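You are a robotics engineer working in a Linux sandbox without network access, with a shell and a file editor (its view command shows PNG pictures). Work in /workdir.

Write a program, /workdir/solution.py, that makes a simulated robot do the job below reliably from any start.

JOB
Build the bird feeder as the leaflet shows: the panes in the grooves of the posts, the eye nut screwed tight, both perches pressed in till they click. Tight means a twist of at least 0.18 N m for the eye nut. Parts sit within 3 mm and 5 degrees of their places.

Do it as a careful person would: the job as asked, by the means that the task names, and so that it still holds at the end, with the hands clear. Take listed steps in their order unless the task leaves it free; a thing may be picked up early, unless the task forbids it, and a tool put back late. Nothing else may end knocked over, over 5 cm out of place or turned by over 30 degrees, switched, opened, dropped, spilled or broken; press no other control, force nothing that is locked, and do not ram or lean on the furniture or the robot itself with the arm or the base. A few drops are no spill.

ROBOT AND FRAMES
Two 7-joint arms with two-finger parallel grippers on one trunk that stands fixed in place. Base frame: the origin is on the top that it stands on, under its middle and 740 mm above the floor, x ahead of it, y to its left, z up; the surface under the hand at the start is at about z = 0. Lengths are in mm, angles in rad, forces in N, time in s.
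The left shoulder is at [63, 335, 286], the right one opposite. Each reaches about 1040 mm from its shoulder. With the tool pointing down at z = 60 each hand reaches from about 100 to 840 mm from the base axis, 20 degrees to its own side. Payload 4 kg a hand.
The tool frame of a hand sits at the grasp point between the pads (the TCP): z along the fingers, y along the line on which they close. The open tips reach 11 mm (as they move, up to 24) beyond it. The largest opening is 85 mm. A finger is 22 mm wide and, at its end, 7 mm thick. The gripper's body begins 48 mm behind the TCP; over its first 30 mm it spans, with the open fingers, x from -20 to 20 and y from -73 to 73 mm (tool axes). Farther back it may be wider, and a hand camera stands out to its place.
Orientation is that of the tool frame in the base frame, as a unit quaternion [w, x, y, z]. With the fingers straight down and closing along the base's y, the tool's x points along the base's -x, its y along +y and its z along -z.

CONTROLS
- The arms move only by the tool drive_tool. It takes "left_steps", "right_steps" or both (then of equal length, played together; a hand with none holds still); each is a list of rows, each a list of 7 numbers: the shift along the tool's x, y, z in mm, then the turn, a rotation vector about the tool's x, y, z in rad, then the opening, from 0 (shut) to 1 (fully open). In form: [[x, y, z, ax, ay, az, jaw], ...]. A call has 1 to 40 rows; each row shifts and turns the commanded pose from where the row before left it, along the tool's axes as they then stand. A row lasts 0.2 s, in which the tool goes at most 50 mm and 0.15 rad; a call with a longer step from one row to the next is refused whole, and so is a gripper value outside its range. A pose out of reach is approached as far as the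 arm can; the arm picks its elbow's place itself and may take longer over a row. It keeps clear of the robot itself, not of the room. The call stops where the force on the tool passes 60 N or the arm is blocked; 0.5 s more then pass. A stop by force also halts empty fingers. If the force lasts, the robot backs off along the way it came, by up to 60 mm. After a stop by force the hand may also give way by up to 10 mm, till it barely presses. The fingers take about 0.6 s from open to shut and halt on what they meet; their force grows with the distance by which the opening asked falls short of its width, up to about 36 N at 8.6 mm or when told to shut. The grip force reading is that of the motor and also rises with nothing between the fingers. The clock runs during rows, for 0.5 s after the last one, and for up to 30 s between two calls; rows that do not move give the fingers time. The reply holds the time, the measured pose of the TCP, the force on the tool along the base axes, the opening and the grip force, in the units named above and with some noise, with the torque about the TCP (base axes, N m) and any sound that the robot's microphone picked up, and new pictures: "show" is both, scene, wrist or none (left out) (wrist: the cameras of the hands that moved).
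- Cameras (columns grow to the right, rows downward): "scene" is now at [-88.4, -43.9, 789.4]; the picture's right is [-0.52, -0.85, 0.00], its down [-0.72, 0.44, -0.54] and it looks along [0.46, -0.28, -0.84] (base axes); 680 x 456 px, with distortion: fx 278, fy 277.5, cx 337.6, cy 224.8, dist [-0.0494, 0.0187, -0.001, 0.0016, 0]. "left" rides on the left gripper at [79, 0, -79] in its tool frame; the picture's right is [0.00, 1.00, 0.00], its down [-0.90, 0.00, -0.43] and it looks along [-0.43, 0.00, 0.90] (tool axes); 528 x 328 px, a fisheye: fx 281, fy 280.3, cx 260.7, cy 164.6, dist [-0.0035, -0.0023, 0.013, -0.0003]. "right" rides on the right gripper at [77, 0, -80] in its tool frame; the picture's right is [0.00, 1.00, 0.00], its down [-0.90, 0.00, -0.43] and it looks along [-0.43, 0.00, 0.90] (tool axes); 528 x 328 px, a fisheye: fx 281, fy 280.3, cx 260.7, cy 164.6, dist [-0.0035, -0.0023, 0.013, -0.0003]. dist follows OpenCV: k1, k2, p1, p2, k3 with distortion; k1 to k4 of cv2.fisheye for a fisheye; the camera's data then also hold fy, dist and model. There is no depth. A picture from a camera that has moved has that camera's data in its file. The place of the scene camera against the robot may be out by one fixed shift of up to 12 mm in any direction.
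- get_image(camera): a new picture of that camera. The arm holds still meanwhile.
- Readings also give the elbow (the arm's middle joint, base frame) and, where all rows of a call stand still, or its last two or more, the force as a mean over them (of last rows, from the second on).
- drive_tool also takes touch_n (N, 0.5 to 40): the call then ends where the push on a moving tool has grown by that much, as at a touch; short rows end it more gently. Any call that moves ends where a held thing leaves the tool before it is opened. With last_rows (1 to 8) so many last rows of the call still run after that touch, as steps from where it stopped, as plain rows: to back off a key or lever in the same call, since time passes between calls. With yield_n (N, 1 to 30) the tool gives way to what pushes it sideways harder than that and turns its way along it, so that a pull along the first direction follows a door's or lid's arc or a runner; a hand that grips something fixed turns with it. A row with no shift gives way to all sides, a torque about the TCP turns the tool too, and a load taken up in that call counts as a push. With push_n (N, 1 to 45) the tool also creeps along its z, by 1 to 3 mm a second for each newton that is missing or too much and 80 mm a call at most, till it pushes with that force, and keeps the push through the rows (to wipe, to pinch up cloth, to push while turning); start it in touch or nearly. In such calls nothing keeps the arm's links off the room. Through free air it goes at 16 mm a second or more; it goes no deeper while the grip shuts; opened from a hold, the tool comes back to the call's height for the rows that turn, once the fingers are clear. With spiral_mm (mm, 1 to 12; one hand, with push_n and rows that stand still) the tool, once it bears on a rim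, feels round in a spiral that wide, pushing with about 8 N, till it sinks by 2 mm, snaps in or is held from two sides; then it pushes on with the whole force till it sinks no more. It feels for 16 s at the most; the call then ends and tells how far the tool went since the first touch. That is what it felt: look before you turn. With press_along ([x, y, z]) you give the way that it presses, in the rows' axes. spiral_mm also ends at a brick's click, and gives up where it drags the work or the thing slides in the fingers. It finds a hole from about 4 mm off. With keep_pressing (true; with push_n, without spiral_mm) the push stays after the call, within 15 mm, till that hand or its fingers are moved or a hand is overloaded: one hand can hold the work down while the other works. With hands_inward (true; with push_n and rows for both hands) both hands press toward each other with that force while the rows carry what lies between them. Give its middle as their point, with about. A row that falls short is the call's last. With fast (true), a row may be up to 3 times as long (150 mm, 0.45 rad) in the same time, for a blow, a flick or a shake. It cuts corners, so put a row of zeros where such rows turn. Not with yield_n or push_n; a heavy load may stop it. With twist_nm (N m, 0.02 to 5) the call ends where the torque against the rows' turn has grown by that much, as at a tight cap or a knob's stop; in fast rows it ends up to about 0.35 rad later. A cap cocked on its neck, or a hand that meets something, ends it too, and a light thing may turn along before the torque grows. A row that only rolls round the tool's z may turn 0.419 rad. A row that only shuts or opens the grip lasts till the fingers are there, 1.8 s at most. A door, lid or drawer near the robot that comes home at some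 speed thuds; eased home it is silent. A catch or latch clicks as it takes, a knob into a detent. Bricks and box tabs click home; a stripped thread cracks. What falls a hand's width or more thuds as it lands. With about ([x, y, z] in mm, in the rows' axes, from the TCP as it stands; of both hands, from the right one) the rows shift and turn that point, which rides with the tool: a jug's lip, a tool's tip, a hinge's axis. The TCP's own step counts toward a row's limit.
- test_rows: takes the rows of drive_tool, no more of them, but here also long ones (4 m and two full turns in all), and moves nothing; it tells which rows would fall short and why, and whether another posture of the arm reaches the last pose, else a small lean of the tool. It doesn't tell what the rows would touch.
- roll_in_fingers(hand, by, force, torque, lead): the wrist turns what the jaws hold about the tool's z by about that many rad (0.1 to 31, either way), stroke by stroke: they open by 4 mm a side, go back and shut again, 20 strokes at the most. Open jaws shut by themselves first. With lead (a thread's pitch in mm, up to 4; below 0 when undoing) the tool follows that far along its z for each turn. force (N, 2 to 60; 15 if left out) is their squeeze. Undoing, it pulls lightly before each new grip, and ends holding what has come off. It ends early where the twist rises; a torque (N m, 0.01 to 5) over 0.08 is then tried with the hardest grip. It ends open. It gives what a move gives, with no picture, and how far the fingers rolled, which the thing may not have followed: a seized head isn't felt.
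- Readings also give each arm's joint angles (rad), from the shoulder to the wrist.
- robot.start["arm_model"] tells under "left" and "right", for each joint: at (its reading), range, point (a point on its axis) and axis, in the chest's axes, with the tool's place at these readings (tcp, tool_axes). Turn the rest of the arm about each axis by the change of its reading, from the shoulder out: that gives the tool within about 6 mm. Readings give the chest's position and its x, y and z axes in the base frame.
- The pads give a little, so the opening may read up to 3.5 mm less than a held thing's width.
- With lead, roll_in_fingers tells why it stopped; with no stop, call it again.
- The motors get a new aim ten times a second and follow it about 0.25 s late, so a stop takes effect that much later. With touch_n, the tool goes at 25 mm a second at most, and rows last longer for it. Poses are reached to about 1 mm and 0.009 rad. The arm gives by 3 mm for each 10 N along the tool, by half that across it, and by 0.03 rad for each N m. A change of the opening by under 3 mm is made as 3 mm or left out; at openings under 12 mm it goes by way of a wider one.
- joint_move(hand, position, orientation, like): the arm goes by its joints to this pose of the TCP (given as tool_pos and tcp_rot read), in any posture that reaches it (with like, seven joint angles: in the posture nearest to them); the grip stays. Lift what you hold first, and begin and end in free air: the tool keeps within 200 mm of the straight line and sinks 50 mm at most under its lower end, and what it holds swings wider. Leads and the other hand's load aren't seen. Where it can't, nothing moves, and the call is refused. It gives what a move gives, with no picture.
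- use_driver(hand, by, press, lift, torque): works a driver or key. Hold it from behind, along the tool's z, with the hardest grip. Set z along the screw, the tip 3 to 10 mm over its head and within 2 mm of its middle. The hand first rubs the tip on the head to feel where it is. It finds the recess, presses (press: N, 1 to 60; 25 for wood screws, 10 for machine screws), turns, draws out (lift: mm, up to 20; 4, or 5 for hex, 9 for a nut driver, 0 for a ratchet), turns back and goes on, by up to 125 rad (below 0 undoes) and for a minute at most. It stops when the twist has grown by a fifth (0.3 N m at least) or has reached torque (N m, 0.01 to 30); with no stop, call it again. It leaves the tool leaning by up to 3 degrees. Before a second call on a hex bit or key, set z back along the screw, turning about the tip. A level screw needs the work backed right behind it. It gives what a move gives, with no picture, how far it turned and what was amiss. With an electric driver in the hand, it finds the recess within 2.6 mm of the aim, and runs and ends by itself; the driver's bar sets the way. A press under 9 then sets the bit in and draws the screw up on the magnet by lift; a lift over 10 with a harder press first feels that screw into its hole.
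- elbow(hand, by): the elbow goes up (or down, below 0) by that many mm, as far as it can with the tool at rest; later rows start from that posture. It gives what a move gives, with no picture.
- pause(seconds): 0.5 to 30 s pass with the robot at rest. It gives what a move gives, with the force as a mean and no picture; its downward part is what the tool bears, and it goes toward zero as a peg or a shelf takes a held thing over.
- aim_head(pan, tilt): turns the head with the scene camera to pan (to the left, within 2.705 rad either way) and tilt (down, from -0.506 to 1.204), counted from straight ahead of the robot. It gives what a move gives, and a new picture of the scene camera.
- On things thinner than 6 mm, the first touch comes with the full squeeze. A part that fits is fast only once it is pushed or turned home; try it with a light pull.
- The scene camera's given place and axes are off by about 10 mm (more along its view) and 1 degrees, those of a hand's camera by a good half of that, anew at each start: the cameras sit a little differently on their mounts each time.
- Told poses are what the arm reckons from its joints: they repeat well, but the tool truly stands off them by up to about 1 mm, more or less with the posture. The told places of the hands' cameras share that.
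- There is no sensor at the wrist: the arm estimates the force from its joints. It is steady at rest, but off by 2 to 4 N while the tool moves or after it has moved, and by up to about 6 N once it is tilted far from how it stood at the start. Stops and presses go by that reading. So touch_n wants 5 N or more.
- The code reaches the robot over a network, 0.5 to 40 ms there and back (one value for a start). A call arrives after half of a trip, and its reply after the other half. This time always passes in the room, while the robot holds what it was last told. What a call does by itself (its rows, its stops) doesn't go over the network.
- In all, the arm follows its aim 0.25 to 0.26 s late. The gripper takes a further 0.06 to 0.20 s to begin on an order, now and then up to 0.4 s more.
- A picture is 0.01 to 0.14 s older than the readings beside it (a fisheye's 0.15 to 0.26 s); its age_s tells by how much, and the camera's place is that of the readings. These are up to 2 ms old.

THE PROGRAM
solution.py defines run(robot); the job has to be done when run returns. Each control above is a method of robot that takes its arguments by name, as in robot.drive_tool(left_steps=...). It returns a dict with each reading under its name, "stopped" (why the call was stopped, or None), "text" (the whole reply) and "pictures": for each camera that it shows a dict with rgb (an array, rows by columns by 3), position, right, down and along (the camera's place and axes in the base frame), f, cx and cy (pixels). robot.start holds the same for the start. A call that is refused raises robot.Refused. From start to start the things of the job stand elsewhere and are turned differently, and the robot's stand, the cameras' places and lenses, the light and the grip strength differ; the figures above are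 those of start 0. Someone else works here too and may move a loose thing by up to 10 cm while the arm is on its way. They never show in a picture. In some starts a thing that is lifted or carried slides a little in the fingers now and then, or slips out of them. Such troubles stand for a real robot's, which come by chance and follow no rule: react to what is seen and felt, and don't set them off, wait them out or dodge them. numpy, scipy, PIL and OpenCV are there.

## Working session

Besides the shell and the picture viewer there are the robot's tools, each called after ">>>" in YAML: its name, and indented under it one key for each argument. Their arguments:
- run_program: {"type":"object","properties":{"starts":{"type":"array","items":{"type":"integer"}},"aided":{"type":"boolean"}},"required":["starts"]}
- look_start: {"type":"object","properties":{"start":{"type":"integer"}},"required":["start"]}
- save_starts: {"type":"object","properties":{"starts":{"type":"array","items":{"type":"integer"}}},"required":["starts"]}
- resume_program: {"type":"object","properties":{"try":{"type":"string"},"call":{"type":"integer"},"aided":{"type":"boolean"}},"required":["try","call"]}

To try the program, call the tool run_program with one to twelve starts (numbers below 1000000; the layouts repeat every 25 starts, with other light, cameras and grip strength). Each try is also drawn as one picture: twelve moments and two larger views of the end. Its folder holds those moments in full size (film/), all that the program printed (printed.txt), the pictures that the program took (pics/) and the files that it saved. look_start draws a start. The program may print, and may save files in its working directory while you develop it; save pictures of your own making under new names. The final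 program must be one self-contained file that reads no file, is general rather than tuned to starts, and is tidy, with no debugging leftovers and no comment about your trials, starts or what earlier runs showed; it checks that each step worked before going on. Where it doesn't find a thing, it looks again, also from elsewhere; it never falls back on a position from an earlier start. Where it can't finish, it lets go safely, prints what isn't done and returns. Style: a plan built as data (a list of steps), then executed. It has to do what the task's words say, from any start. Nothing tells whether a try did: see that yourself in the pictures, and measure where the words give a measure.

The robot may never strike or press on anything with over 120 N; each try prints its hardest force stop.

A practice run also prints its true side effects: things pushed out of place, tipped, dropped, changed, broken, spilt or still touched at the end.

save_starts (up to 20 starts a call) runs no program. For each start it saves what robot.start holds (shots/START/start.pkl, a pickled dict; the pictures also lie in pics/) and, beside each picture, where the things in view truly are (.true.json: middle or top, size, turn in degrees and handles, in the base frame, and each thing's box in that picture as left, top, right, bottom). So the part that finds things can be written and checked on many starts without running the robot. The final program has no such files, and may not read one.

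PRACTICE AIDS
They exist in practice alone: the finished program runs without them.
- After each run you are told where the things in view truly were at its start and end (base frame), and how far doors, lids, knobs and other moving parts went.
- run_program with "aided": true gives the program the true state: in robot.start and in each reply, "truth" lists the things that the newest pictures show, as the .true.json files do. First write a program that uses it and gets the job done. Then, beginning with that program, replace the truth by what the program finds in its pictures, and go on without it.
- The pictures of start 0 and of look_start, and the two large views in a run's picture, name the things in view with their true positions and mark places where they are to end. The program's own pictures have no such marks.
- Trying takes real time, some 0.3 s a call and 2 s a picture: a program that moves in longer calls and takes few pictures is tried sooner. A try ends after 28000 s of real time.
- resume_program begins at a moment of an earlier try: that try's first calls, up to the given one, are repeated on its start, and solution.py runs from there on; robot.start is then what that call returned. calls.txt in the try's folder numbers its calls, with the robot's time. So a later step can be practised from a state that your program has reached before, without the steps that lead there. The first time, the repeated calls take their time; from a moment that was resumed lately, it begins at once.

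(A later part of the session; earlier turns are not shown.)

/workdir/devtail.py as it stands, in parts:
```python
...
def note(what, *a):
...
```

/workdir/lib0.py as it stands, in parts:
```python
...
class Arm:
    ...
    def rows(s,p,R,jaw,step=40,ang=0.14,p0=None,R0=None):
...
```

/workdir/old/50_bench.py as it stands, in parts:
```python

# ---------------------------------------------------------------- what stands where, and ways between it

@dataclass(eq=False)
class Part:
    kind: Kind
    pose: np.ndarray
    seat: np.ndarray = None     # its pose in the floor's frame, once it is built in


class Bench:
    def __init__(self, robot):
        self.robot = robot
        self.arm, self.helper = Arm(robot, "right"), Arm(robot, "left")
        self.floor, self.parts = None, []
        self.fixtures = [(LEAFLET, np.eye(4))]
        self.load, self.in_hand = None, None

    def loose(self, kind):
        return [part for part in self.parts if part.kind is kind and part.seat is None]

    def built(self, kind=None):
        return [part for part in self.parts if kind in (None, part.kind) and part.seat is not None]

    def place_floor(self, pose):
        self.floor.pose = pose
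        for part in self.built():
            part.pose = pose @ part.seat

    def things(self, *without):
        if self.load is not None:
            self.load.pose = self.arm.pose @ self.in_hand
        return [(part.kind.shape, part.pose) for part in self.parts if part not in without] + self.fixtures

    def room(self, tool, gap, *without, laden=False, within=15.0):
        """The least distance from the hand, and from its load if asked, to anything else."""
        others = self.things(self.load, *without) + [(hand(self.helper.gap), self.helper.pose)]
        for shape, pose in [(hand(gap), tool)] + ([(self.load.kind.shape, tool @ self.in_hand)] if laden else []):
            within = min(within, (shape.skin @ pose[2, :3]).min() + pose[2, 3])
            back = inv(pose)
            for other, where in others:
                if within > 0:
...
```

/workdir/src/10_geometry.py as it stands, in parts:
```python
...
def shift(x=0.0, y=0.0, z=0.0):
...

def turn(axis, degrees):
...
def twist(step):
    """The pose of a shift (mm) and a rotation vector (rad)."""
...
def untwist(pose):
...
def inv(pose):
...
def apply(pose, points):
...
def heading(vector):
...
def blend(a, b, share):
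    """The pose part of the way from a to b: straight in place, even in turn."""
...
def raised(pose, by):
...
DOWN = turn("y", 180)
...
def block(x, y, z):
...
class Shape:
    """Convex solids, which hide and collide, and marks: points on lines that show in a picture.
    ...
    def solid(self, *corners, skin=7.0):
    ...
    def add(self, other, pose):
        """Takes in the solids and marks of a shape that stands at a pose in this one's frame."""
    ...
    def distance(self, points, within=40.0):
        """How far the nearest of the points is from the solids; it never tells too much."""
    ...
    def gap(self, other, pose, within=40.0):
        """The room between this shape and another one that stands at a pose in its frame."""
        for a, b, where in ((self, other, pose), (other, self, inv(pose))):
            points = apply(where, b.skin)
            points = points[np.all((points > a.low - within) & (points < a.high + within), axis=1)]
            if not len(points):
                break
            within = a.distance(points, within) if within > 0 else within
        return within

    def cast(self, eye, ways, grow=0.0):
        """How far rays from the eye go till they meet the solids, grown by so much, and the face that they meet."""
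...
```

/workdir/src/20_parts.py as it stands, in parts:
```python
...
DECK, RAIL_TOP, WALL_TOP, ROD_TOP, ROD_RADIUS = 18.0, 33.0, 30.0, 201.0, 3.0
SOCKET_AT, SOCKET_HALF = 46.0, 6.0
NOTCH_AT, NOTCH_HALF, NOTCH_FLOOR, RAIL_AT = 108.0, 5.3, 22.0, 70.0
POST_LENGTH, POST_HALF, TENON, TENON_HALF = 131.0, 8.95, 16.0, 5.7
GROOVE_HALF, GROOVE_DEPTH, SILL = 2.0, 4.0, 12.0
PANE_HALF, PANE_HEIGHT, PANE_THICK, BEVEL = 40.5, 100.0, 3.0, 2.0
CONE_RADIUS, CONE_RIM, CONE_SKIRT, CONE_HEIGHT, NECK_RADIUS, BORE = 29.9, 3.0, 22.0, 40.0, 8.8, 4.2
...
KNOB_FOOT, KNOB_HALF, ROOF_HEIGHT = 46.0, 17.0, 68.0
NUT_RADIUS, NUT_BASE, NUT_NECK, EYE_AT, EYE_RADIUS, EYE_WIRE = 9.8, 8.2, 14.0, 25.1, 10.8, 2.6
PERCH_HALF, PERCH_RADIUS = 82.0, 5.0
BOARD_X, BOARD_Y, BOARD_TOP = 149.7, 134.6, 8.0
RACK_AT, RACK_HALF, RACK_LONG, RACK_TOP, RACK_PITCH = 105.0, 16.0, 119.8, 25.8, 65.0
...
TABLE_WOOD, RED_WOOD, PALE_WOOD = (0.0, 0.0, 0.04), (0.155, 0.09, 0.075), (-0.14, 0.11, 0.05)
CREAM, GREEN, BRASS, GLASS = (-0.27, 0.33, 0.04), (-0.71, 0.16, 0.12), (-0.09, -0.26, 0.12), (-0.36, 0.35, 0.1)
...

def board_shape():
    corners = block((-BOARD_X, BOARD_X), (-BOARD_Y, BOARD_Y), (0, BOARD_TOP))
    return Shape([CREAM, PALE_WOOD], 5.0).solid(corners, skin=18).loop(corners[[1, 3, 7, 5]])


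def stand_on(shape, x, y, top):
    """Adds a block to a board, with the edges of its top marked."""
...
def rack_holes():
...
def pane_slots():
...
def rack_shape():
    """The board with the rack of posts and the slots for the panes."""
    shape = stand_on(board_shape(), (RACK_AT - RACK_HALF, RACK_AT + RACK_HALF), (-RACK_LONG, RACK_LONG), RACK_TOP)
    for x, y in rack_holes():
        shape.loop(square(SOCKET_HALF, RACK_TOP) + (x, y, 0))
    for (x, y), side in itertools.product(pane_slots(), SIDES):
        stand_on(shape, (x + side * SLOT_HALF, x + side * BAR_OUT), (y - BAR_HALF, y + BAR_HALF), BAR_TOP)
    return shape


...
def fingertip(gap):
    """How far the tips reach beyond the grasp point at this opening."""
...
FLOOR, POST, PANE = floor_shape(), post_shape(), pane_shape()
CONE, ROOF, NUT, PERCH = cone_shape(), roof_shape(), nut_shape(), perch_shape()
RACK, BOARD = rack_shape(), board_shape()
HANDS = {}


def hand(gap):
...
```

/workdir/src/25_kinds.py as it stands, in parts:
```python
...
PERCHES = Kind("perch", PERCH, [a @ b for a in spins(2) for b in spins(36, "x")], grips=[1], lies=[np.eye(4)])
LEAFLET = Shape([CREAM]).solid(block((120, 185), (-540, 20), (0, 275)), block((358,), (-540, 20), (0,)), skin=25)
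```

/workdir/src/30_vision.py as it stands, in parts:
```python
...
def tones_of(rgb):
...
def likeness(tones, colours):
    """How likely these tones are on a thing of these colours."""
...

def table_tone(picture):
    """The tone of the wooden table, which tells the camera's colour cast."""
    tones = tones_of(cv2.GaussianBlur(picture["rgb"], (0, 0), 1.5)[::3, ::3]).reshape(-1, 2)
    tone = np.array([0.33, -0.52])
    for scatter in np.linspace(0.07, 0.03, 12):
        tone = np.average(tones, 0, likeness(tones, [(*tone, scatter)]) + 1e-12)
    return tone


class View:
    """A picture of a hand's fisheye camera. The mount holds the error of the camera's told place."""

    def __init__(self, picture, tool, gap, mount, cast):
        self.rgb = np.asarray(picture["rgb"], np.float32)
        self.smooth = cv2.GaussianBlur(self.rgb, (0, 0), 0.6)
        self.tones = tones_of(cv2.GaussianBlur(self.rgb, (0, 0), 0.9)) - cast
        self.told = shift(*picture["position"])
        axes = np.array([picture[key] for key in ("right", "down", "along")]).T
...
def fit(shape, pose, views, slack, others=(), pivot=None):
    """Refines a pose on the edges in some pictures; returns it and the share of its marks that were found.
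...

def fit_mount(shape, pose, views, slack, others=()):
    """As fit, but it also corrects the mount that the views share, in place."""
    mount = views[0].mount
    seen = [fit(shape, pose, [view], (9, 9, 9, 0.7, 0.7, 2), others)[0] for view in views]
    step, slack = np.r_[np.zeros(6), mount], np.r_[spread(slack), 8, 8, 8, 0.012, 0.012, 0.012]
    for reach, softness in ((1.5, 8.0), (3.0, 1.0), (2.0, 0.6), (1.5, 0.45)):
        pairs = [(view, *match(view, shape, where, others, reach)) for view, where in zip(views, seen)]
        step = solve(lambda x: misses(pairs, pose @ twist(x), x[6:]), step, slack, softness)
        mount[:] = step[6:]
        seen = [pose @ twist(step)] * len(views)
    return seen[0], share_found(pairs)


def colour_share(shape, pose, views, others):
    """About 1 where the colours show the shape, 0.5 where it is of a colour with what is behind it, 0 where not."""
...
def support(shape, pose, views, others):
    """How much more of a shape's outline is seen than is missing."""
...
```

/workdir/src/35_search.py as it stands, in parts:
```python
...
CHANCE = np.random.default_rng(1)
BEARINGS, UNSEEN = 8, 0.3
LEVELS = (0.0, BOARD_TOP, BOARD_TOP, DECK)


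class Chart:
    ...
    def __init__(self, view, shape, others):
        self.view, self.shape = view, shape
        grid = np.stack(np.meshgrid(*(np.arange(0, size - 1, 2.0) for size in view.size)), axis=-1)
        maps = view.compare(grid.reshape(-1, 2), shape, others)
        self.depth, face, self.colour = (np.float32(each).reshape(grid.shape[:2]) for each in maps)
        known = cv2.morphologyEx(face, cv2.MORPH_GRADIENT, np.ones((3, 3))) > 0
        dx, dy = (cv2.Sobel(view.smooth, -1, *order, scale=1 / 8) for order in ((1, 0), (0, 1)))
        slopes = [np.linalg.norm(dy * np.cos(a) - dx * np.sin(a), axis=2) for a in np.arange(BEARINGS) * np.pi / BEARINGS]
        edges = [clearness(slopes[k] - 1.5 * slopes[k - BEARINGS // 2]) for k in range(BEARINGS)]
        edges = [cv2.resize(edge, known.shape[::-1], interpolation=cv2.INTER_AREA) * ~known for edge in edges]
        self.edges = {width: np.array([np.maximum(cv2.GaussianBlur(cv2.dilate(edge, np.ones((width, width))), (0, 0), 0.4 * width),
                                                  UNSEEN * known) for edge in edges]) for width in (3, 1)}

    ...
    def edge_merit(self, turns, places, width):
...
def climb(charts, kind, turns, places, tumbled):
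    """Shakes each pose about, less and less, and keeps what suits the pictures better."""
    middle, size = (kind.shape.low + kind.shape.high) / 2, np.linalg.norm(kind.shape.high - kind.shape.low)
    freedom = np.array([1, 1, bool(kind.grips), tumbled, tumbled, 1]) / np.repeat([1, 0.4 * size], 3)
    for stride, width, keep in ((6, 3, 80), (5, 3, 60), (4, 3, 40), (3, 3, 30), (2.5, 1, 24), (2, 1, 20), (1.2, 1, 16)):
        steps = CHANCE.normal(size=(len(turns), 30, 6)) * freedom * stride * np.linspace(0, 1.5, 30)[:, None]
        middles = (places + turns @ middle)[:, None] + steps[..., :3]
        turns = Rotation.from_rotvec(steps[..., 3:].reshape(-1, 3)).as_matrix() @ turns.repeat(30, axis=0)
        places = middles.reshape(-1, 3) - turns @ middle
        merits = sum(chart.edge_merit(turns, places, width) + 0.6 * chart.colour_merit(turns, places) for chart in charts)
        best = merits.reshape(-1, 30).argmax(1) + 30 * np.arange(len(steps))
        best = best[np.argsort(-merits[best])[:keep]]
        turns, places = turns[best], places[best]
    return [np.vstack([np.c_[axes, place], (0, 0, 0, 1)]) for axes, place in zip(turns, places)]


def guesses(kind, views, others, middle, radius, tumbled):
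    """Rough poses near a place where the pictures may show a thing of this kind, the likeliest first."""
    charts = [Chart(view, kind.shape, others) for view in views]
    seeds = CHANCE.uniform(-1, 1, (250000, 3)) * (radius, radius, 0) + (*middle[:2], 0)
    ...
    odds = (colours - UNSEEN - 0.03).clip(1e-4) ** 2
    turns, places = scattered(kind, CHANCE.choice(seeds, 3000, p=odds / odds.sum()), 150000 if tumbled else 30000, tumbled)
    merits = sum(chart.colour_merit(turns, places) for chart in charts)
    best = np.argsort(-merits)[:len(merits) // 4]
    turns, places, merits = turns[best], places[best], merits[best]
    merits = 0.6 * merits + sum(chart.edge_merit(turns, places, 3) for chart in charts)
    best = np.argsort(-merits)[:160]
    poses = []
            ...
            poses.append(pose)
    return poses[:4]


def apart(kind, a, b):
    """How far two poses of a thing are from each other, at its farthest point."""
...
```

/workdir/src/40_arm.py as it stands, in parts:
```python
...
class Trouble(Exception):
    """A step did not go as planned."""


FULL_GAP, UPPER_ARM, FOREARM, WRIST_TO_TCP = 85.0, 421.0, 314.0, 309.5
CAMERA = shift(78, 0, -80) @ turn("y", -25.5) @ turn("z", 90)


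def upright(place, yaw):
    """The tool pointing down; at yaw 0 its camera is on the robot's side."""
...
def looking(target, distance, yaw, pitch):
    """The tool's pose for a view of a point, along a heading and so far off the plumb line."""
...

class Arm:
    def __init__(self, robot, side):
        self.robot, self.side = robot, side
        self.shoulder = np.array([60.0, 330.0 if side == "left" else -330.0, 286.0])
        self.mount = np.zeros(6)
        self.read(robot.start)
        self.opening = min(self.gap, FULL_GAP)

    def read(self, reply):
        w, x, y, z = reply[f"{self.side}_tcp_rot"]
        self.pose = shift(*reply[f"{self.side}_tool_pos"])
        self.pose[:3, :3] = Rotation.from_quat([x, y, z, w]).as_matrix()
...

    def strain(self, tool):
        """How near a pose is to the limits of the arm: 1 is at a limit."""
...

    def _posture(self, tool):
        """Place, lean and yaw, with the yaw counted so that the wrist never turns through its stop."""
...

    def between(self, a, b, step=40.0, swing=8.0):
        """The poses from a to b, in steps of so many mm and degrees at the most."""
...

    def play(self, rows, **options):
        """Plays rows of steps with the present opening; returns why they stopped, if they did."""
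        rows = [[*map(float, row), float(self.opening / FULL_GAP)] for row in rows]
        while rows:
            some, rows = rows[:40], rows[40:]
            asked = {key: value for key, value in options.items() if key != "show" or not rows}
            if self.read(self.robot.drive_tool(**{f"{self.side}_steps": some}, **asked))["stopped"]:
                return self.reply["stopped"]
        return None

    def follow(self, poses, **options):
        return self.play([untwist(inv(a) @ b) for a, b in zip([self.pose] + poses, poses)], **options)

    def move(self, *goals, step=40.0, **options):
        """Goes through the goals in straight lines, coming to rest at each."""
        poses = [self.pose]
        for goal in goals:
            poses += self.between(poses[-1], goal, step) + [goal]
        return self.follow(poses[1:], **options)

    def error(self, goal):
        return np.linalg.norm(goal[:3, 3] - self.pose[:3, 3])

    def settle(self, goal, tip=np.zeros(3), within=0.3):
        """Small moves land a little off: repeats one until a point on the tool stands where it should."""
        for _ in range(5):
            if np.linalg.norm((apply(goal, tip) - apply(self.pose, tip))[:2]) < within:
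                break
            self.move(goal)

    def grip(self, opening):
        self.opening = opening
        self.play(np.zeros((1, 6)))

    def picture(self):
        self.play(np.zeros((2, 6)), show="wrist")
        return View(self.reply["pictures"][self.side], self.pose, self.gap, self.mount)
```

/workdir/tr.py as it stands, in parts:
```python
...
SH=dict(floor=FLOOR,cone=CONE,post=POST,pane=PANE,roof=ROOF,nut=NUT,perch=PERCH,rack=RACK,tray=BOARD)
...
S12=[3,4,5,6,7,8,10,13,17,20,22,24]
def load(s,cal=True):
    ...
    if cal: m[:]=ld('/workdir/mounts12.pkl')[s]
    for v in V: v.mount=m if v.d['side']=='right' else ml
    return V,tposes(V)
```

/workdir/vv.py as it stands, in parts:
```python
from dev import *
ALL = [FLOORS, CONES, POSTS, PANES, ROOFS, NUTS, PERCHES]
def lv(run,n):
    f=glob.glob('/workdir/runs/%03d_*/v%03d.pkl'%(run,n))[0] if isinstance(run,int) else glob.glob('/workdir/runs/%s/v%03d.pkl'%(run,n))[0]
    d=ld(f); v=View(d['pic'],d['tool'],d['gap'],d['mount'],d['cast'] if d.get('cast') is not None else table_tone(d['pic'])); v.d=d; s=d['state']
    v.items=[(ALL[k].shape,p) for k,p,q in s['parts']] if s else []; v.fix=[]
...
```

```bash
cd /workdir && python3 - <<'E'
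p='src/30_vision.py'; s=open(p).read()
i,j=s.index("def table_tone"),s.index("class View:")
s=s[:i]+'''def table_tone(pictures):
    """The tone of the wooden table in some pictures, which tells the camera's colour cast."""
    tones = np.vstack([tones_of(cv2.GaussianBlur(picture["rgb"], (0, 0), 1.5)[::3, ::3]).reshape(-1, 2)
                       for picture in pictures])
    tone = np.array([0.33, -0.52])
    for scatter in np.linspace(0.07, 0.03, 12):
        tone = np.average(tones, 0, likeness(tones, [(*tone, scatter)]) + 1e-12)
    return tone


'''+s[j:]
open(p,'w').write(s)

p='src/20_parts.py'; s=open(p).read()
s=s.replace('''def board_shape():
    corners''','''def board_shape(*colours):
    corners''').replace("Shape([CREAM, PALE_WOOD], 5.0)","Shape(colours, 5.0)").replace("stand_on(board_shape(), ","stand_on(board_shape(CREAM, PALE_WOOD), ").replace("rack_shape(), board_shape()","rack_shape(), board_shape(CREAM)")
s=s.replace('''HANDS = {}
''','''LEAFLET = Shape([CREAM]).solid(block((120, 185), (-540, 20), (0, 275)), block((358,), (-540, 20), (0,)), skin=25)
HANDS = {}
''')
open(p,'w').write(s)

p='src/35_search.py'; s=open(p).read()
s=s.replace("for width in (3, 1)}","for width in (5, 3, 1)}")
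s=s.replace("for stride, width, keep in ((6, 3, 80), (5, 3, 60), (4, 3, 40), (3, 3, 30), (2.5, 1, 24), (2, 1, 20), (1.2, 1, 16)):","for stride, width, keep in CLIMB:")
s=s.replace('''LEVELS = (0.0, BOARD_TOP, BOARD_TOP, DECK)
''','''LEVELS = (0.0, BOARD_TOP, BOARD_TOP, DECK)
CLIMB = ((9, 5, 150), (7, 5, 100), (5, 3, 80), (4, 3, 60), (3, 3, 40), (2.5, 1, 36), (2, 1, 30), (1.2, 1, 30))
''')
s=s.replace("150000 if tumbled else 30000","180000 if tumbled else 45000").replace("[:len(merits) // 4]","[:len(merits) // 3]").replace("chart.edge_merit(turns, places, 3) for","chart.edge_merit(turns, places, 5) for").replace("np.argsort(-merits)[:160]","np.argsort(-merits)[:240]").replace("return poses[:4]","return poses[:5]")
s+='''

SURE = 0.55


def sureness(shape, pose, share, views, others):
    """How well both edges and colours bear a fitted pose out (0 to 1)."""
    return share * min(colour_share(shape, pose, views, others) / 0.36, 1.0)


def recognise(kind, poses, views, slack, others):
    """Fits a thing near each of some poses, and then as its twins; returns the best pose and how sure it is.

    The slack is across and up (mm), then in tilt (degrees).
    """
    shape = kind.shape
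    middle, size = (shape.low + shape.high) / 2, np.linalg.norm((shape.high - shape.low)[:2])

    def refined(pose, across, up, tilt):
        spin = np.clip(np.degrees(2 * across / size), 3, 20) if pose[2, 2] > 0.9 else 3
        pivot = shift(*apply(pose, middle))
        pose, share = fit(shape, pose, views, (across, across, up, tilt, tilt, spin), others, pivot)
        return pose, sureness(shape, pose, share, views, others)

    def clashes(pose):
        return any(other.distance(apply(inv(where) @ pose, shape.core), 0.0) < -2.5 for other, where in others
                   if other is not LEAFLET)

    found = [refined(pose, *slack) for pose in poses]
    best = max(found, key=lambda each: each[1] - (len(found) > 1 and clashes(each[0])), default=(None, 0.0))
    if kind.twins and best[1] > 0.6 * SURE:
        found = [best] + [refined(best[0] @ twin, 1.5, slack[1], slack[2]) for twin in kind.twins]
        best = max(found, key=lambda each: support(shape, each[0], views, others))
    return best
'''
open(p,'w').write(s)

open('src/25_kinds.py','w').write('''

# ---------------------------------------------------------------- how each part is held and where it belongs

def spins(count, axis="z"):
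    return [turn(axis, 360 * k / count) for k in range(count)]


def upended(height):
    return shift(z=height) @ turn("y", 180)


@dataclass(eq=False)
class Grip:
    pose: np.ndarray        # of the tool, on the part
    width: float            # between the pads
    opening: float          # of the fingers on their way in and out
    feel: bool = False      # the fingertips go down till they touch what the part lies on


def hold(place, yaw=0.0, lean=0.0, reach=0.0):
    """The tool's pose on a part. It leans towards its camera, and the place lies so far beyond the TCP."""
    return shift(*place) @ turn("z", yaw) @ turn("y", -lean) @ DOWN @ shift(z=-reach)


def reach_for(width, depth, slant):
    """The reach at which slanting fingers end so far under a place."""
    slant = np.radians(slant)
    return fingertip(width) - (depth - 11 * abs(np.sin(slant))) / np.cos(slant)


def lying_grips(heights, yaws, leans, width, opening, depth, feel=False):
    """Grips for a part that lies on its side."""
    return [Grip(hold((0, 0, z), yaw, lean, reach_for(width, depth, 90 - abs(lean))), width, opening, feel)
            for lean in leans for z in heights for yaw in yaws]


@dataclass(eq=False)
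class Kind:
    name: str
    shape: Shape
    turns: list             # turns that leave it as it was
    twins: list = ()        # turns that leave it nearly as it was
    lies: list = ()         # ways in which it can come to rest
    grips: list = ()        # the best first; a thing with none is not lifted
    spare_grips: list = ()  # these only serve to stand it up again
    seats: list = ()        # poses in the floor's frame
    entry: float = 0.0      # how far above its seat it begins to engage
    slides: float = 0.0     # from how far above its seat it slides home by itself
    slender: bool = False   # the hand's own camera does not show well enough how it is held


QUARTERS, UPRIGHT, PRONE = (180, 270, 0, 90), np.eye(4), turn("x", 90)
ROOF_AT, NUT_AT = 127.0, 195.0

FLOORS = Kind("floor", FLOOR, spins(2))
RACKS = Kind("board with the rack", RACK, spins(1), twins=spins(2)[1:])
BOARDS = Kind("plain board", BOARD, spins(2))
CONES = Kind(
    "seed cone", CONE, spins(24), lies=[UPRIGHT, turn("x", 118), turn("x", 118)],
    grips=[Grip(hold((0, 0, 39.5), lean=45, reach=12), 2 * NECK_RADIUS, 34)]
    + lying_grips([33], [0], (-70, -85, -100, 70, 85, 100), 2 * NECK_RADIUS, 30, 6),
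    seats=[shift(z=DECK)], entry=ROD_TOP - DECK, slides=120)
POSTS = Kind(
    "post", POST, spins(1), twins=spins(4)[1:] + [upended(POST_LENGTH) @ spin for spin in spins(4)], lies=[PRONE],
    grips=[Grip(hold((0, 0, 123), yaw), 2 * POST_HALF, 34) for yaw in QUARTERS]
    + lying_grips((116, 96, 76), QUARTERS, (45, 60, -45, -60, 75, -75, 90), 2 * POST_HALF, 28, 6.5),
    seats=[spin @ shift(-SOCKET_AT, -SOCKET_AT, DECK - TENON) for spin in spins(4)], entry=TENON, slender=True)
PANES = Kind(
    "pane", PANE, spins(2), twins=[upended(PANE_HEIGHT)], lies=[PRONE],
    grips=[Grip(hold((x, 0, 110)), PANE_THICK, 16) for x in (-22, 22)]
    + lying_grips((86, 66), [90], (60, -60, 75, -75, 45, -45, 90, -90), 2 * PANE_HALF, 85, 0.5, feel=True),
    seats=[spin @ shift(0, -SOCKET_AT, DECK + SILL) for spin in spins(4)], entry=POST_LENGTH - TENON - SILL,
    slides=65, slender=True)
ROOFS = Kind(
    "roof", ROOF, spins(4), lies=[UPRIGHT],
    grips=[Grip(hold((0, 0, 72)), 2 * KNOB_HALF, 52)],
    seats=[shift(z=ROOF_AT)], entry=ROD_TOP - ROOF_AT)
NUTS = Kind(
    "eye nut", NUT, spins(2), lies=[UPRIGHT, turn("x", 105), turn("y", 82)],
    grips=[Grip(hold((0, 0, 40)), 2 * EYE_WIRE, 38)],
    spare_grips=lying_grips([EYE_AT], [0], (50, -50, 65, -65), 2 * EYE_WIRE, 20, 9)
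    + lying_grips([EYE_AT], [90], (60, -60, 75, -75), 2 * (EYE_RADIUS + EYE_WIRE), 38, 2, feel=True),
    seats=[shift(z=NUT_AT)], entry=ROD_TOP - NUT_AT)
PERCHES = Kind(
    "perch", PERCH, [a @ b for a in spins(2) for b in spins(24, "x")], lies=[UPRIGHT],
    grips=[Grip(hold((x, 0, 0), lean=lean, reach=reach_for(2 * PERCH_RADIUS, depth, lean)), 2 * PERCH_RADIUS, 20)
           for depth in (8, 3.5) for lean in (0, 20, -20, 40, -40) for x in (0, 20, -20, 40, -40)],
    seats=[spin @ shift(NOTCH_AT, 0, NOTCH_FLOOR + PERCH_RADIUS) @ turn("z", 90) for spin in spins(2)], entry=11.0)
''')

p='src/40_arm.py'; s=open(p).read()
s=s.replace('''    """A step did not go as planned."""
''','''    """A step did not go as planned."""


class Dropped(Trouble):
    """What the hand held has left it."""
''')
s=s.replace('''class Arm:
    def __init__(self, robot, side):
        self.robot, self.side = robot, side
        self.shoulder = np.array([60.0, 330.0 if side == "left" else -330.0, 286.0])
        self.mount = np.zeros(6)
        self.read(robot.start)
        self.opening = min(self.gap, FULL_GAP)
''','''class Arm:
    """Rows count from the pose last asked for, which the arm only comes near: the aim keeps track of it."""

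    def __init__(self, robot, side):
        self.robot, self.side = robot, side
        self.shoulder = np.array([60.0, 330.0 if side == "left" else -330.0, 286.0])
        self.mount, self.first_pictures, self.cast = np.zeros(6), [], None
        self.read(robot.start)
        self.aim, self.landings = self.pose, 1
        self.opening = min(self.gap, FULL_GAP)
''')
i=s.index("    def play(self")
s=s[:i]+'''    def play(self, rows, **options):
        """Plays rows of steps with the present opening; returns why they stopped, if they did."""
        for first in range(0, len(rows), 40):
            batch = [[*map(float, row), float(self.opening / FULL_GAP)] for row in rows[first:first + 40]]
            stopped = self.read(self.robot.drive_tool(**{f"{self.side}_steps": batch}, **options))["stopped"]
            for row in batch:
                self.aim = self.aim @ twist(row)
            if stopped or "push_n" in options or self.error(self.aim) > 4:
                self.aim, self.landings = self.pose, 1
            elif np.any(rows):
                self.landings += 1
                self.aim = blend(self.aim, self.pose, max(1 / self.landings, 0.2))
            if stopped and "left the tool" in stopped:
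                raise Dropped("the part slipped out of the fingers")
            if stopped:
                return stopped
        return None

    def follow(self, poses, **options):
        return self.play([untwist(inv(a) @ b) for a, b in zip([self.aim] + poses, poses)], **options)

    def move(self, *goals, step=45.0, **options):
        """Goes through the goals in straight lines, coming to rest at each."""
        poses = [self.aim]
        for goal in goals:
            poses += self.between(poses[-1], goal, step) + [goal]
        return self.follow(poses[1:], **options)

    def press(self, way, force, rows=3, **options):
        """Creeps along a direction till the hand pushes with this force."""
        return self.play(np.zeros((rows, 6)), push_n=force, press_along=(way @ self.pose[:3, :3]).tolist(), **options)

    def error(self, goal):
        return np.linalg.norm(goal[:3, 3] - self.pose[:3, 3])

    def grip(self, opening):
        self.opening = opening
        self.play(np.zeros((1, 6)))

    def picture(self):
        self.play(np.zeros((1, 6)), show="wrist")
        picture = self.reply["pictures"][self.side]
        if len(self.first_pictures) < 3:
            self.first_pictures.append(picture)
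            self.cast = table_tone(self.first_pictures)
        return View(picture, self.pose, self.gap, self.mount, self.cast)
'''
open(p,'w').write(s)
s=open('vv.py').read().replace("table_tone(d['pic'])","table_tone([d['pic']])").replace("ALL = [FLOORS, CONES, POSTS, PANES, ROOFS, NUTS, PERCHES]","ALL = [FLOORS, CONES, POSTS, PANES, ROOFS, NUTS, PERCHES, RACKS, BOARDS]"); open('vv.py','w').write(s)
s=open('tr.py').read().replace("    for v in V: v.mount=","    c=table_tone([v.d['pic'] for v in V[:3]])\n    for v in V[:14]: v.tones=tones_of(cv2.GaussianBlur(v.rgb,(0,0),0.9))-c\n    for v in V: v.mount="); open('tr.py','w').write(s)
E
cat > c3.py <<'E'
from tr import *
K=dict(floor=FLOORS,cone=CONES,post=POSTS,pane=PANES,roof=ROOFS,nut=NUTS,perch=PERCHES,rack=RACKS,tray=BOARDS)
def err(k,P,T): return min(apart(K[k],P,q) for a,q in T if a==k)
for s in ([int(a) for a in sys.argv[1:]] or S12):
    V,T=load(s); out=[]; t=time.time(); known=[(LEAFLET,np.eye(4))]+[(FLOOR,p) for k,p in T if k=='floor']
    L,R=(V[8:11],(535,65)),(V[11:14],(525,-500))
    for k,(vs,mid) in (('rack',R),('roof',L),('cone',L),('nut',L),('tray',L),('perch',L),('perch',L)):
        P,sure=recognise(K[k],guesses(K[k],vs,known,mid,220,False),vs,(3,2 if K[k].grips else .3,.5),known); known.append((SH[k],P))
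        if k=='rack': rack=P
        out.append('%s %.1f/%.2f'%(k,err(k,P,T),sure))
    for k,ps_ in (('post',[shift(x,y,RACK_TOP-TENON) for x,y in rack_holes()]),('pane',[shift(x,y,BOARD_TOP)@turn('z',90) for x,y in pane_slots()])):
        for q in ps_:
            P,sure=recognise(K[k],[rack@q],R[0],(1.5,1,2),known); known.append((SH[k],P)); out.append('%.1f/%.2f'%(err(k,P,T),sure))
    print(s,' '.join(out),'%.0fs'%(time.time()-t))
E
python3 c3.py
```

```text
3 rack 0.7/0.78 roof 0.6/0.84 cone 0.9/0.89 nut 0.8/0.87 tray 1.0/0.99 perch 1.8/0.76 perch 1.0/0.71 0.7/0.88 0.4/0.86 1.2/0.85 0.7/0.78 6.2/0.67 100.1/0.71 100.5/0.79 3.0/0.72 14s
4 rack 0.8/0.80 roof 1.2/0.88 cone 1.8/0.91 nut 0.8/0.88 tray 1.6/0.99 perch 1.5/0.90 perch 1.4/0.85 1.7/0.94 1.7/0.97 1.8/0.93 1.2/0.82 1.7/0.91 3.2/0.79 100.8/0.88 2.2/0.73 13s
5 rack 1.1/0.76 roof 0.6/0.81 cone 2.9/0.92 nut 0.5/0.84 tray 1.5/1.00 perch 2.4/0.82 perch 1.9/0.79 1.3/0.91 1.0/0.94 1.0/0.93 1.2/0.82 1.7/0.82 100.7/0.77 100.5/0.88 2.2/0.71 15s
6 rack 1.6/0.72 roof 2.4/0.91 cone 2.1/0.93 nut 2.1/0.85 tray 2.4/1.00 perch 1.0/0.79 perch 3.2/0.79 2.6/0.90 2.8/0.95 2.9/0.97 19.9/0.91 101.7/0.76 100.1/0.76 100.6/0.55 1.8/0.64 15s
7 rack 1.1/0.69 roof 2.2/0.84 cone 4.1/0.88 nut 2.0/0.79 tray 3.2/0.99 perch 2.8/0.79 perch 3.1/0.85 1.8/0.92 1.7/0.88 1.0/0.87 2.0/0.82 1.2/0.79 101.4/0.60 101.2/0.79 100.2/0.65 15s
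8 rack 0.9/0.81 roof 0.4/0.81 cone 1.0/0.90 nut 1.3/0.87 tray 0.5/0.99 perch 2.2/0.86 perch 1.7/0.82 1.1/0.92 1.1/0.94 0.8/0.92 1.0/0.81 101.5/0.82 100.7/0.79 100.3/0.85 2.0/0.73 13s
10 rack 2.2/0.79 roof 1.4/0.76 cone 3.8/0.92 nut 1.7/0.84 tray 1.9/0.98 perch 1.7/0.81 perch 1.3/0.81 1.7/0.93 0.9/0.97 1.5/0.94 1.4/0.84 100.5/0.77 100.6/0.77 100.4/0.85 2.3/0.73 14s
13 rack 1.9/0.73 roof 1.5/0.88 cone 2.8/0.92 nut 1.3/0.88 tray 1.9/1.00 perch 2.6/0.82 perch 3.1/0.88 2.0/0.91 2.5/0.98 1.8/0.93 2.3/0.79 100.6/0.78 101.4/0.71 100.8/0.77 100.3/0.73 13s
17 rack 1.1/0.72 roof 0.7/0.84 cone 4.0/0.92 nut 0.7/0.83 tray 1.6/0.97 perch 2.1/0.81 perch 1.4/0.85 1.5/0.90 1.5/0.87 1.2/0.90 1.9/0.73 6.0/0.65 100.7/0.71 100.6/0.66 101.1/0.66 13s
20 rack 1.8/0.79 roof 1.1/0.89 cone 2.0/0.95 nut 1.5/0.84 tray 2.8/1.00 perch 1.8/0.79 perch 1.9/0.79 1.4/0.93 1.6/0.94 1.0/0.93 1.6/0.81 1.8/0.77 100.5/0.79 2.4/0.84 100.0/0.76 13s
22 rack 1.5/0.76 roof 1.6/0.81 cone 4.6/0.90 nut 1.4/0.85 tray 1.8/1.00 perch 2.0/0.86 perch 2.2/0.88 1.8/0.92 1.4/0.95 1.7/0.90 1.7/0.78 100.7/0.81 101.0/0.77 100.1/0.87 100.2/0.69 15s
24 rack 1.2/0.74 roof 0.7/0.88 cone 2.8/0.95 nut 1.2/0.83 tray 1.2/1.00 perch 2.3/0.79 perch 1.1/0.85 1.6/0.93 1.2/0.90 1.3/0.90 1.7/0.80 1.1/0.86 102.7/0.72 100.8/0.79 100.1/0.69 13s
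```

```bash
cd /workdir && python3 - <<'E'
p='src/35_search.py'; s=open(p).read()
s=s.replace('''        found = [best] + [refined(best[0] @ twin, 1.5, slack[1], slack[2]) for twin in kind.twins]
        best = max(found, key=lambda each: support(shape, each[0], views, others))
''','''        found = [best] + [refined(best[0] @ twin, 1.5, *slack[1:]) for twin in kind.twins if (best[0] @ twin)[2, 2] > -0.7]
        best = max(found, key=lambda each: (each[0][2, 2] > -0.7, support(shape, each[0], views, others)))
''')
open(p,'w').write(s)

open('src/50_bench.py','w').write('''

# ---------------------------------------------------------------- what stands where, and ways between it

LEFT, MIDDLE, RIGHT = (535.0, 60.0, 0.0), (525.0, -220.0, 0.0), (525.0, -500.0, 0.0)
PARKED = upright((330, 420, 330), 180)
CLEAR_HEIGHT, GOOD_ROOM = 240.0, 6.0


@dataclass(eq=False)
class Part:
    kind: Kind
    pose: np.ndarray
    lost: bool = True           # then its pose only tells where to look first
    seat: np.ndarray = None     # its pose in the floor's frame, once it is built in
    home: tuple = None          # the board that it came on, and its pose in that board's frame

    @property
    def middle(self):
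        return apply(self.pose, (self.kind.shape.low + self.kind.shape.high) / 2)


@dataclass(eq=False)
class Target:
    """Where a part is to go: a pose in the frame of the floor or of a board."""
    base: Part
    place: np.ndarray
    entry: float                # how far above that the part begins to engage
    short: float = 0.0          # how far above it the fingers have to let go

    @property
    def pose(self):
        return self.base.pose @ self.place


def backed_off(tool, by=45.0):
    return tool @ shift(z=-by)


class Bench:
    def __init__(self, robot):
        self.arm, self.helper = Arm(robot, "right"), Arm(robot, "left")
        kit = [(FLOORS, 1, MIDDLE), (RACKS, 1, RIGHT), (POSTS, 4, RIGHT), (PANES, 4, RIGHT), (ROOFS, 1, LEFT),
               (CONES, 1, LEFT), (NUTS, 1, LEFT), (BOARDS, 1, LEFT), (PERCHES, 2, LEFT)]
        self.parts = [Part(kind, shift(*spot)) for kind, count, spot in kit for _ in range(count)]
        self.floor, self.rack, self.board = (self.loose(kind)[0] for kind in (FLOORS, RACKS, BOARDS))
        self.load = self.grip = self.in_hand = self.target = None
        self.watching = False

    def loose(self, kind):
        return [part for part in self.parts if part.kind is kind and part.seat is None]

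    def built(self, kind=None):
        return [part for part in self.parts if kind in (None, part.kind) and part.seat is not None]

    def put(self, part, pose):
        """Notes where a part is; what is built in goes with the floor."""
        part.pose, part.lost = pose, False
        if part.seat is not None:
            part.seat = inv(self.floor.pose) @ pose
        for each in self.built():
            each.pose = self.floor.pose @ each.seat

    def things(self, *without):
        """The shapes and poses of all that is known, but for some parts."""
        if self.load is not None:
            self.load.pose = self.arm.pose @ self.in_hand
        return [(part.kind.shape, part.pose) for part in self.parts
                if not part.lost and part not in without] + [(LEAFLET, np.eye(4))]

    def obstacles(self, *without):
        return self.things(self.load, *without) + [(hand(self.helper.gap), self.helper.pose)]

    def room(self, tool, gap, obstacles, within, laden=False):
        """The least distance from the hand, and from its load if asked, to the table and the obstacles."""
        for shape, pose in [(hand(gap), tool)] + ([(self.load.kind.shape, tool @ self.in_hand)] if laden else []):
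            within = min(within, (shape.skin @ pose[2, :3]).min() + pose[2, 3])
            back = inv(pose)
            for other, where in obstacles:
                if within > -1:
                    within = shape.gap(other, back @ where, within)
        return within

    def route(self, goal, margin):
        """The lowest clear way to a pose: up, across and down."""
        arm, obstacles = self.arm, self.obstacles()

        def room(pose):
            return self.room(pose, arm.gap if self.load else max(arm.gap, arm.opening), obstacles, margin, bool(self.load))

        def lifts(end):
            free, least = [], min(room(end) - 2, margin / 2)
            for by in range(0, 330, 15):
                here = room(raised(end, by))
                if by and (here < least or arm.strain(raised(end, by)) > max(0.98, arm.strain(end))):
                    break
                free += [by] if by % 30 == 0 and here >= 0.8 * margin else []
            return free

        limit = max(1.0, arm.strain(arm.aim))
        for up, down in sorted(itertools.product(lifts(arm.aim), lifts(goal)), key=sum)[:60]:
            a, b = raised(arm.aim, up), raised(goal, down)
            poses = arm.between(a, b, 15.0, 6.0)
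            poses = poses[2::4] + poses[::4] + poses[1::2]
            if all(arm.strain(pose) <= limit for pose in poses) and all(room(pose) >= 0.75 * margin for pose in poses):
                return [a] * (up > 0) + [b] * (down > 0) + [goal]
        return None

    def travel(self, goal):
        arm = self.arm
        route = self.route(goal, 14.0) or self.route(goal, 6.0)
        if route is None:
            raise Trouble("no clear way for the hand")
        stopped = arm.move(*route, step=30.0 if self.load else 45.0)
        if not stopped and 1.5 < arm.error(goal) < 15:
            stopped = arm.move(goal)
        if stopped or arm.error(goal) > 5:
            raise Trouble(f"the hand did not get where it was sent ({stopped})")

    def hang(self):
        """How far the load hangs under the fingertips."""
        if self.load is None:
            return 0.0
        return max(self.arm.pose[2, 3] - 24 - apply(self.arm.pose @ self.in_hand, self.load.kind.shape.skin)[:, 2].min(), 0)

    def rise(self):
        """Goes straight up till the hand and its load clear the top of the rod, as far as that is free."""
        arm, obstacles = self.arm, self.obstacles()
        least = min(self.room(arm.aim, arm.gap, obstacles, 8.0) - 2, 3.0)
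        goal = arm.aim
        while goal[2, 3] < CLEAR_HEIGHT + self.hang() and arm.strain(raised(goal, 10)) < 0.98 \\
                and self.room(raised(goal, 10), arm.gap, obstacles, 8.0) >= least:
            goal = raised(goal, 10)
        if goal is not arm.aim:
            arm.move(goal, step=25.0)

    def park(self):
        if self.helper.error(PARKED) > 20:
            self.helper.move(raised(self.helper.aim, 80 * self.watching), PARKED)
        self.watching = False

    def watch(self):
        """Sets the left hand where its camera sees the feeder from the side, if the right hand leaves it room."""
        post = looking(self.floor.pose[:3, 3] + (0, 0, 120), 330, -52, 74)
        if not self.watching or self.helper.error(post) > 25:
            obstacles = self.things() + [(hand(self.arm.gap), self.arm.pose)]
            if min(self.room(raised(post, by), FULL_GAP, obstacles, 25.0) for by in (0, 80)) < 25:
                return self.park()
            self.watching = True
            if self.helper.move(raised(post, 80), post):
                self.park()
''')

open('src/55_looking.py','w').write('''

# ---------------------------------------------------------------- keeping track of the parts

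FLAT = (4, 4, 0.7, 0.1, 0.1, 3)


def views_round(bench, spot, distance, pitch):
    """Pictures of a place from three sides, as far as the hand gets there."""
    arm, views = bench.arm, []
    bearing, slant = heading(np.subtract(spot, arm.shoulder)), CHANCE.uniform(-8, 8)
    for yaw in (60, 180, 300)[::1 if arm.posture(arm.pose)[6] < bearing + 180 else -1]:
        tools = [looking(np.array(spot), distance + farther, bearing + yaw + slant + aside, pitch + steeper)
                 for farther in (0, 50) for steeper in (0, 12, -12) for aside in (0, 30, -30)]
        for tool in sorted(tools, key=lambda tool: arm.strain(tool) > 0.95)[:8]:
            if arm.strain(tool) <= 0.95 and bench.route(tool, 14.0):
                bench.travel(tool)
                views.append(arm.picture())
                break
    if len(views) < 2:
        raise Trouble("the hand cannot get where it would see enough")
    return views


def look_over(bench, spot):
    """Pictures of a place from high up. Loose things that are not where they were count as lost."""
    bench.park()
    bench.rise()
    views = views_round(bench, (*spot[:2], 0), 360 + bench.hang(), 22)
    for part in bench.parts:
        near = np.linalg.norm((part.middle - spot)[:2]) < 130
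        if near and part.seat is None and part is not bench.load and not part.lost:
            part.lost = not confirm(bench, part, views)
    return views


def confirm(bench, part, views, slack=None, poses=None):
    """Whether the pictures show a part near its pose, or near one of some others; if so its pose is mended."""
    slack = slack or ((3, 1, 1) if part.kind.grips else (4, 0.7, 0.1))
    others = bench.things(part, *(bench.built() if part is bench.floor and part.lost else ()))
    pose, sure = recognise(part.kind, [part.pose] if poses is None else poses, views, slack, others)
    note("seen", part, pose, sure, views)
    if sure >= SURE:
        bench.put(part, nearest_turn(part.kind, pose, part.pose))
    return sure >= SURE


def nearest_turn(kind, pose, like):
    return max((pose @ spin for spin in kind.turns), key=lambda each: np.trace(like[:3, :3].T @ each[:3, :3]))


def holders(bench, kind):
    """The free places in the rack that a part of this kind comes in."""
    places = {POSTS: [shift(x, y, RACK_TOP - TENON) for x, y in rack_holes()],
              PANES: [shift(x, y, BOARD_TOP) @ turn("z", 90) for x, y in pane_slots()]}.get(kind, [])
    taken = [part.pose[:3, 3] for part in bench.loose(kind) if not part.lost]
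    return [place for place in places
            if all(np.linalg.norm((bench.rack.pose @ place)[:3, 3] - other) > 12 for other in taken)]


def locate(bench, part, views, spot):
    """Whether the pictures of a place show a lost part: in its holder, standing elsewhere, or fallen."""
    kind = part.kind
    if part.home is None and any(confirm(bench, part, views, (1.5, 1, 2), [bench.rack.pose @ place])
                                 for place in holders(bench, kind)):
        return True
    others = bench.things(*(bench.built() if part is bench.floor else ()))
    if part.home is None or not kind.grips:
        slack = (3, 2, 0.5) if kind.grips else (3, 0.3, 0.1)
        if confirm(bench, part, views, slack, guesses(kind, views, others, spot, 220, tumbled=False)):
            return True
    return bool(kind.grips) and confirm(bench, part, views, (3, 3, 3), guesses(kind, views, others, spot, 200, tumbled=True))


def find_parts(bench):
    """Looks for all that is lost: first where it is likeliest, then all along the table."""
    looks = []
    while any(part.lost for part in bench.parts):
        part = next(part for part in bench.parts if part.lost)
        for spot in [part.middle] + sorted((LEFT, MIDDLE, RIGHT), key=lambda spot: abs(spot[1] - part.middle[1])):
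            spot = np.clip(spot, (430, -620, 0), (620, 150, 0))
            if all(np.linalg.norm(spot - seen) > 50 for seen, _ in looks):
                looks.append((spot, look_over(bench, spot)))
            spot, views = min(looks, key=lambda look: np.linalg.norm(look[0] - spot))
            if locate(bench, part, views, spot):
                break
        else:
            raise Trouble(f"the {part.kind.name} is not to be seen")
        if part.home is None and part.kind.grips:
            board = bench.rack if part.kind.slender else bench.board
            part.home = board, part.pose.copy()
        elif part.kind.grips and part.pose[2, 2] < 0.98:
            views = views + views_round(bench, part.middle, 190 + bench.hang(), 25)
            part.lost = not confirm(bench, part, views[-3:], (2, 2, 2))
            if part.lost:
                raise Trouble(f"the {part.kind.name} is not where it seemed to be")


def calibrate(bench):
    """Finds the floor, and from views of it all round, where the right hand's camera truly sits."""
    arm, floor, slack = bench.arm, bench.floor, (10, 10, 0.1, 0.05, 0.05, 4)
    bench.rise()
    views, poses = views_round(bench, (*floor.pose[:2, 3], 0), 360, 22), []
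    for view in views:
        pose, sure = recognise(FLOORS, guesses(FLOORS, [view], bench.things(floor), floor.pose[:3, 3], 250, False),
                               [view], (5, 8, 0.5), bench.things(floor))
        poses += [nearest_turn(FLOORS, pose, np.eye(4))] if sure >= SURE else []
    if poses:
        floor.pose = shift(*np.mean(poses, axis=0)[:2, 3]) @ turn("z", heading(poses[-1][:3, 0]))
    if len(poses) < len(views) or apart(FLOORS, poses[0], poses[-1]) > 45:
        raise Trouble("the floor is not clearly seen")
    bench.put(floor, fit_mount(FLOOR, floor.pose, views, slack, bench.things(floor), poses)[0])

    def beside_rod(yaw):
        return shift(*floor.pose[:3, 3]) @ turn("z", yaw) @ upright((45, 0, 125), 0)

    yaws = (50, 140, 230, 320)[::1 if arm.posture(arm.pose)[6] < 180 else -1]
    bench.travel(raised(beside_rod(yaws[0]), 120))
    for last, yaw in zip((None, yaws[0]) + yaws[:-1], yaws[:1] + yaws):
        if last is not None:
            arm.follow([beside_rod(each) for each in np.linspace(last, yaw, 13)] if last != yaw
                       else arm.between(arm.aim, beside_rod(yaw)))
        views.append(arm.picture())
        if fit(FLOOR, floor.pose, views[-1:], (2, 2, 2, 0.5, 0.5, 1), bench.things(floor))[1] < 0.7:
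            raise Trouble("the floor has moved")
    pose, share = fit_mount(FLOOR, floor.pose, views, slack, bench.things(floor), [floor.pose] * len(views))
    note("mount", arm.mount[:3], np.degrees(arm.mount[3:]), share)
    if share < 0.8:
        raise Trouble("the views of the floor do not agree")
    bench.put(floor, pose)


def feeder(bench):
    """The floor and all that is built on it as one shape, in the floor's frame."""
    whole = Shape().add(FLOOR, np.eye(4))
    for part in bench.built():
        whole.add(part.kind.shape, part.seat)
    return whole


def sight(bench, base):
    """New pictures of the floor or a board, whose pose is mended. The left camera joins in if it is watching:
    it learns its own place from the feeder."""
    views = [bench.arm.picture()]
    with_it = bench.built() if base is bench.floor else []
    shape, others = feeder(bench) if with_it else base.kind.shape, bench.things(base, *with_it)
    pose, share = fit(shape, base.pose, views, FLAT, others)
    note("seen", base, pose, share, views)
    if share < SURE:
        base.lost = True
        raise Trouble(f"the {base.kind.name} is not where it was")
    bench.put(base, pose)
    if bench.watching and base is bench.floor:
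        view, others = bench.helper.picture(), others + [(hand(bench.arm.gap), bench.arm.pose)]
        slack = (1.5, 1.5, 1.5, 0.3, 0.3, 0.3) if view.mount.any() else (9, 9, 9, 0.8, 0.8, 0.8)
        for slack in (slack, (9, 9, 9, 0.8, 0.8, 0.8)):
            seen, share = fit(shape, pose, [view], slack, others, pivot=shift(*apply(pose, (0, 0, 70))))
            note("side", view.n, share, untwist(inv(pose) @ seen)[:3])
            if share >= 0.7:
                view.mount[:] = untwist(inv(view.told) @ pose @ inv(seen) @ view.camera)
                return views + [view]
    return views


def gauge_posts(bench, views):
    """Mends how the posts lean in their sockets."""
    for post in bench.built(POSTS):
        others = bench.things(post) + [(hand(bench.arm.gap), bench.arm.pose)]
        pose, share = fit(POST, post.pose, views, (0.1, 0.1, 0.2, 1.2, 1.2, 0.7), others, post.pose @ shift(z=TENON))
        if share >= SURE:
            bench.put(post, pose)
    note("leans", [lean_of(post) for post in bench.built(POSTS)])


def true_seat(part):
    """The seat that a built part is meant to have."""
    seat = min(part.kind.seats, key=lambda seat: np.linalg.norm(seat[:3, 3] - part.seat[:3, 3]))
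    return nearest_turn(part.kind, seat, part.seat)


def lean_of(post):
    """How far the top of a post stands off its place, along the floor's x and y."""
    return (apply(post.seat, (0, 0, POST_LENGTH)) - apply(true_seat(post), (0, 0, POST_LENGTH)))[:2]


def sight_from_above(bench, spot):
    """Looks down on a place at the feeder from over the rod."""
    arm = bench.arm
    yaw = arm.posture(arm.pose)[6]
    tools = [shift(*spot[:2]) @ turn("z", yaw + more) @ upright((23, 0, height), 0)
             for height in (CLEAR_HEIGHT, CLEAR_HEIGHT + 40) for more in (0, 30, -30, 70, -70)]
    obstacles = bench.obstacles()
    bench.travel(next((tool for tool in tools if arm.strain(tool) < 0.93
                       and bench.room(tool, arm.opening, obstacles, 13.0) > 12), tools[-1]))
    return sight(bench, bench.floor)
''')

p='src/30_vision.py'; s=open(p).read()
s=s.replace('''def fit_mount(shape, pose, views, slack, others=()):
    """As fit, but it also corrects the mount that the views share, in place."""
    mount = views[0].mount
    seen = [fit(shape, pose, [view], (9, 9, 9, 0.7, 0.7, 2), others)[0] for view in views]
''','''def fit_mount(shape, pose, views, slack, others, seen):
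    """As fit, but it also mends the mount that the views share, in place. Each view has seen the shape at some pose."""
    mount = views[0].mount
    seen = [fit(shape, where, [view], (2, 2, 3, 0.5, 0.5, 1), others)[0] for view, where in zip(views, seen)]
''')
open(p,'w').write(s)
p='src/40_arm.py'; s=open(p).read().replace("_posture","posture"); open(p,'w').write(s)
p='src/10_geometry.py'; s=open(p).read()
s=s.replace('''            points = points[np.all((points > a.low - within) & (points < a.high + within), axis=1)]
            if not len(points):
                break
            within = a.distance(points, within) if within > 0 else within
''','''            points = points[np.all((points > a.low - abs(within)) & (points < a.high + abs(within)), axis=1)]
            if not len(points):
                break
            within = a.distance(points, within)
''')
open(p,'w').write(s)
E
```

```text
(no output)
```

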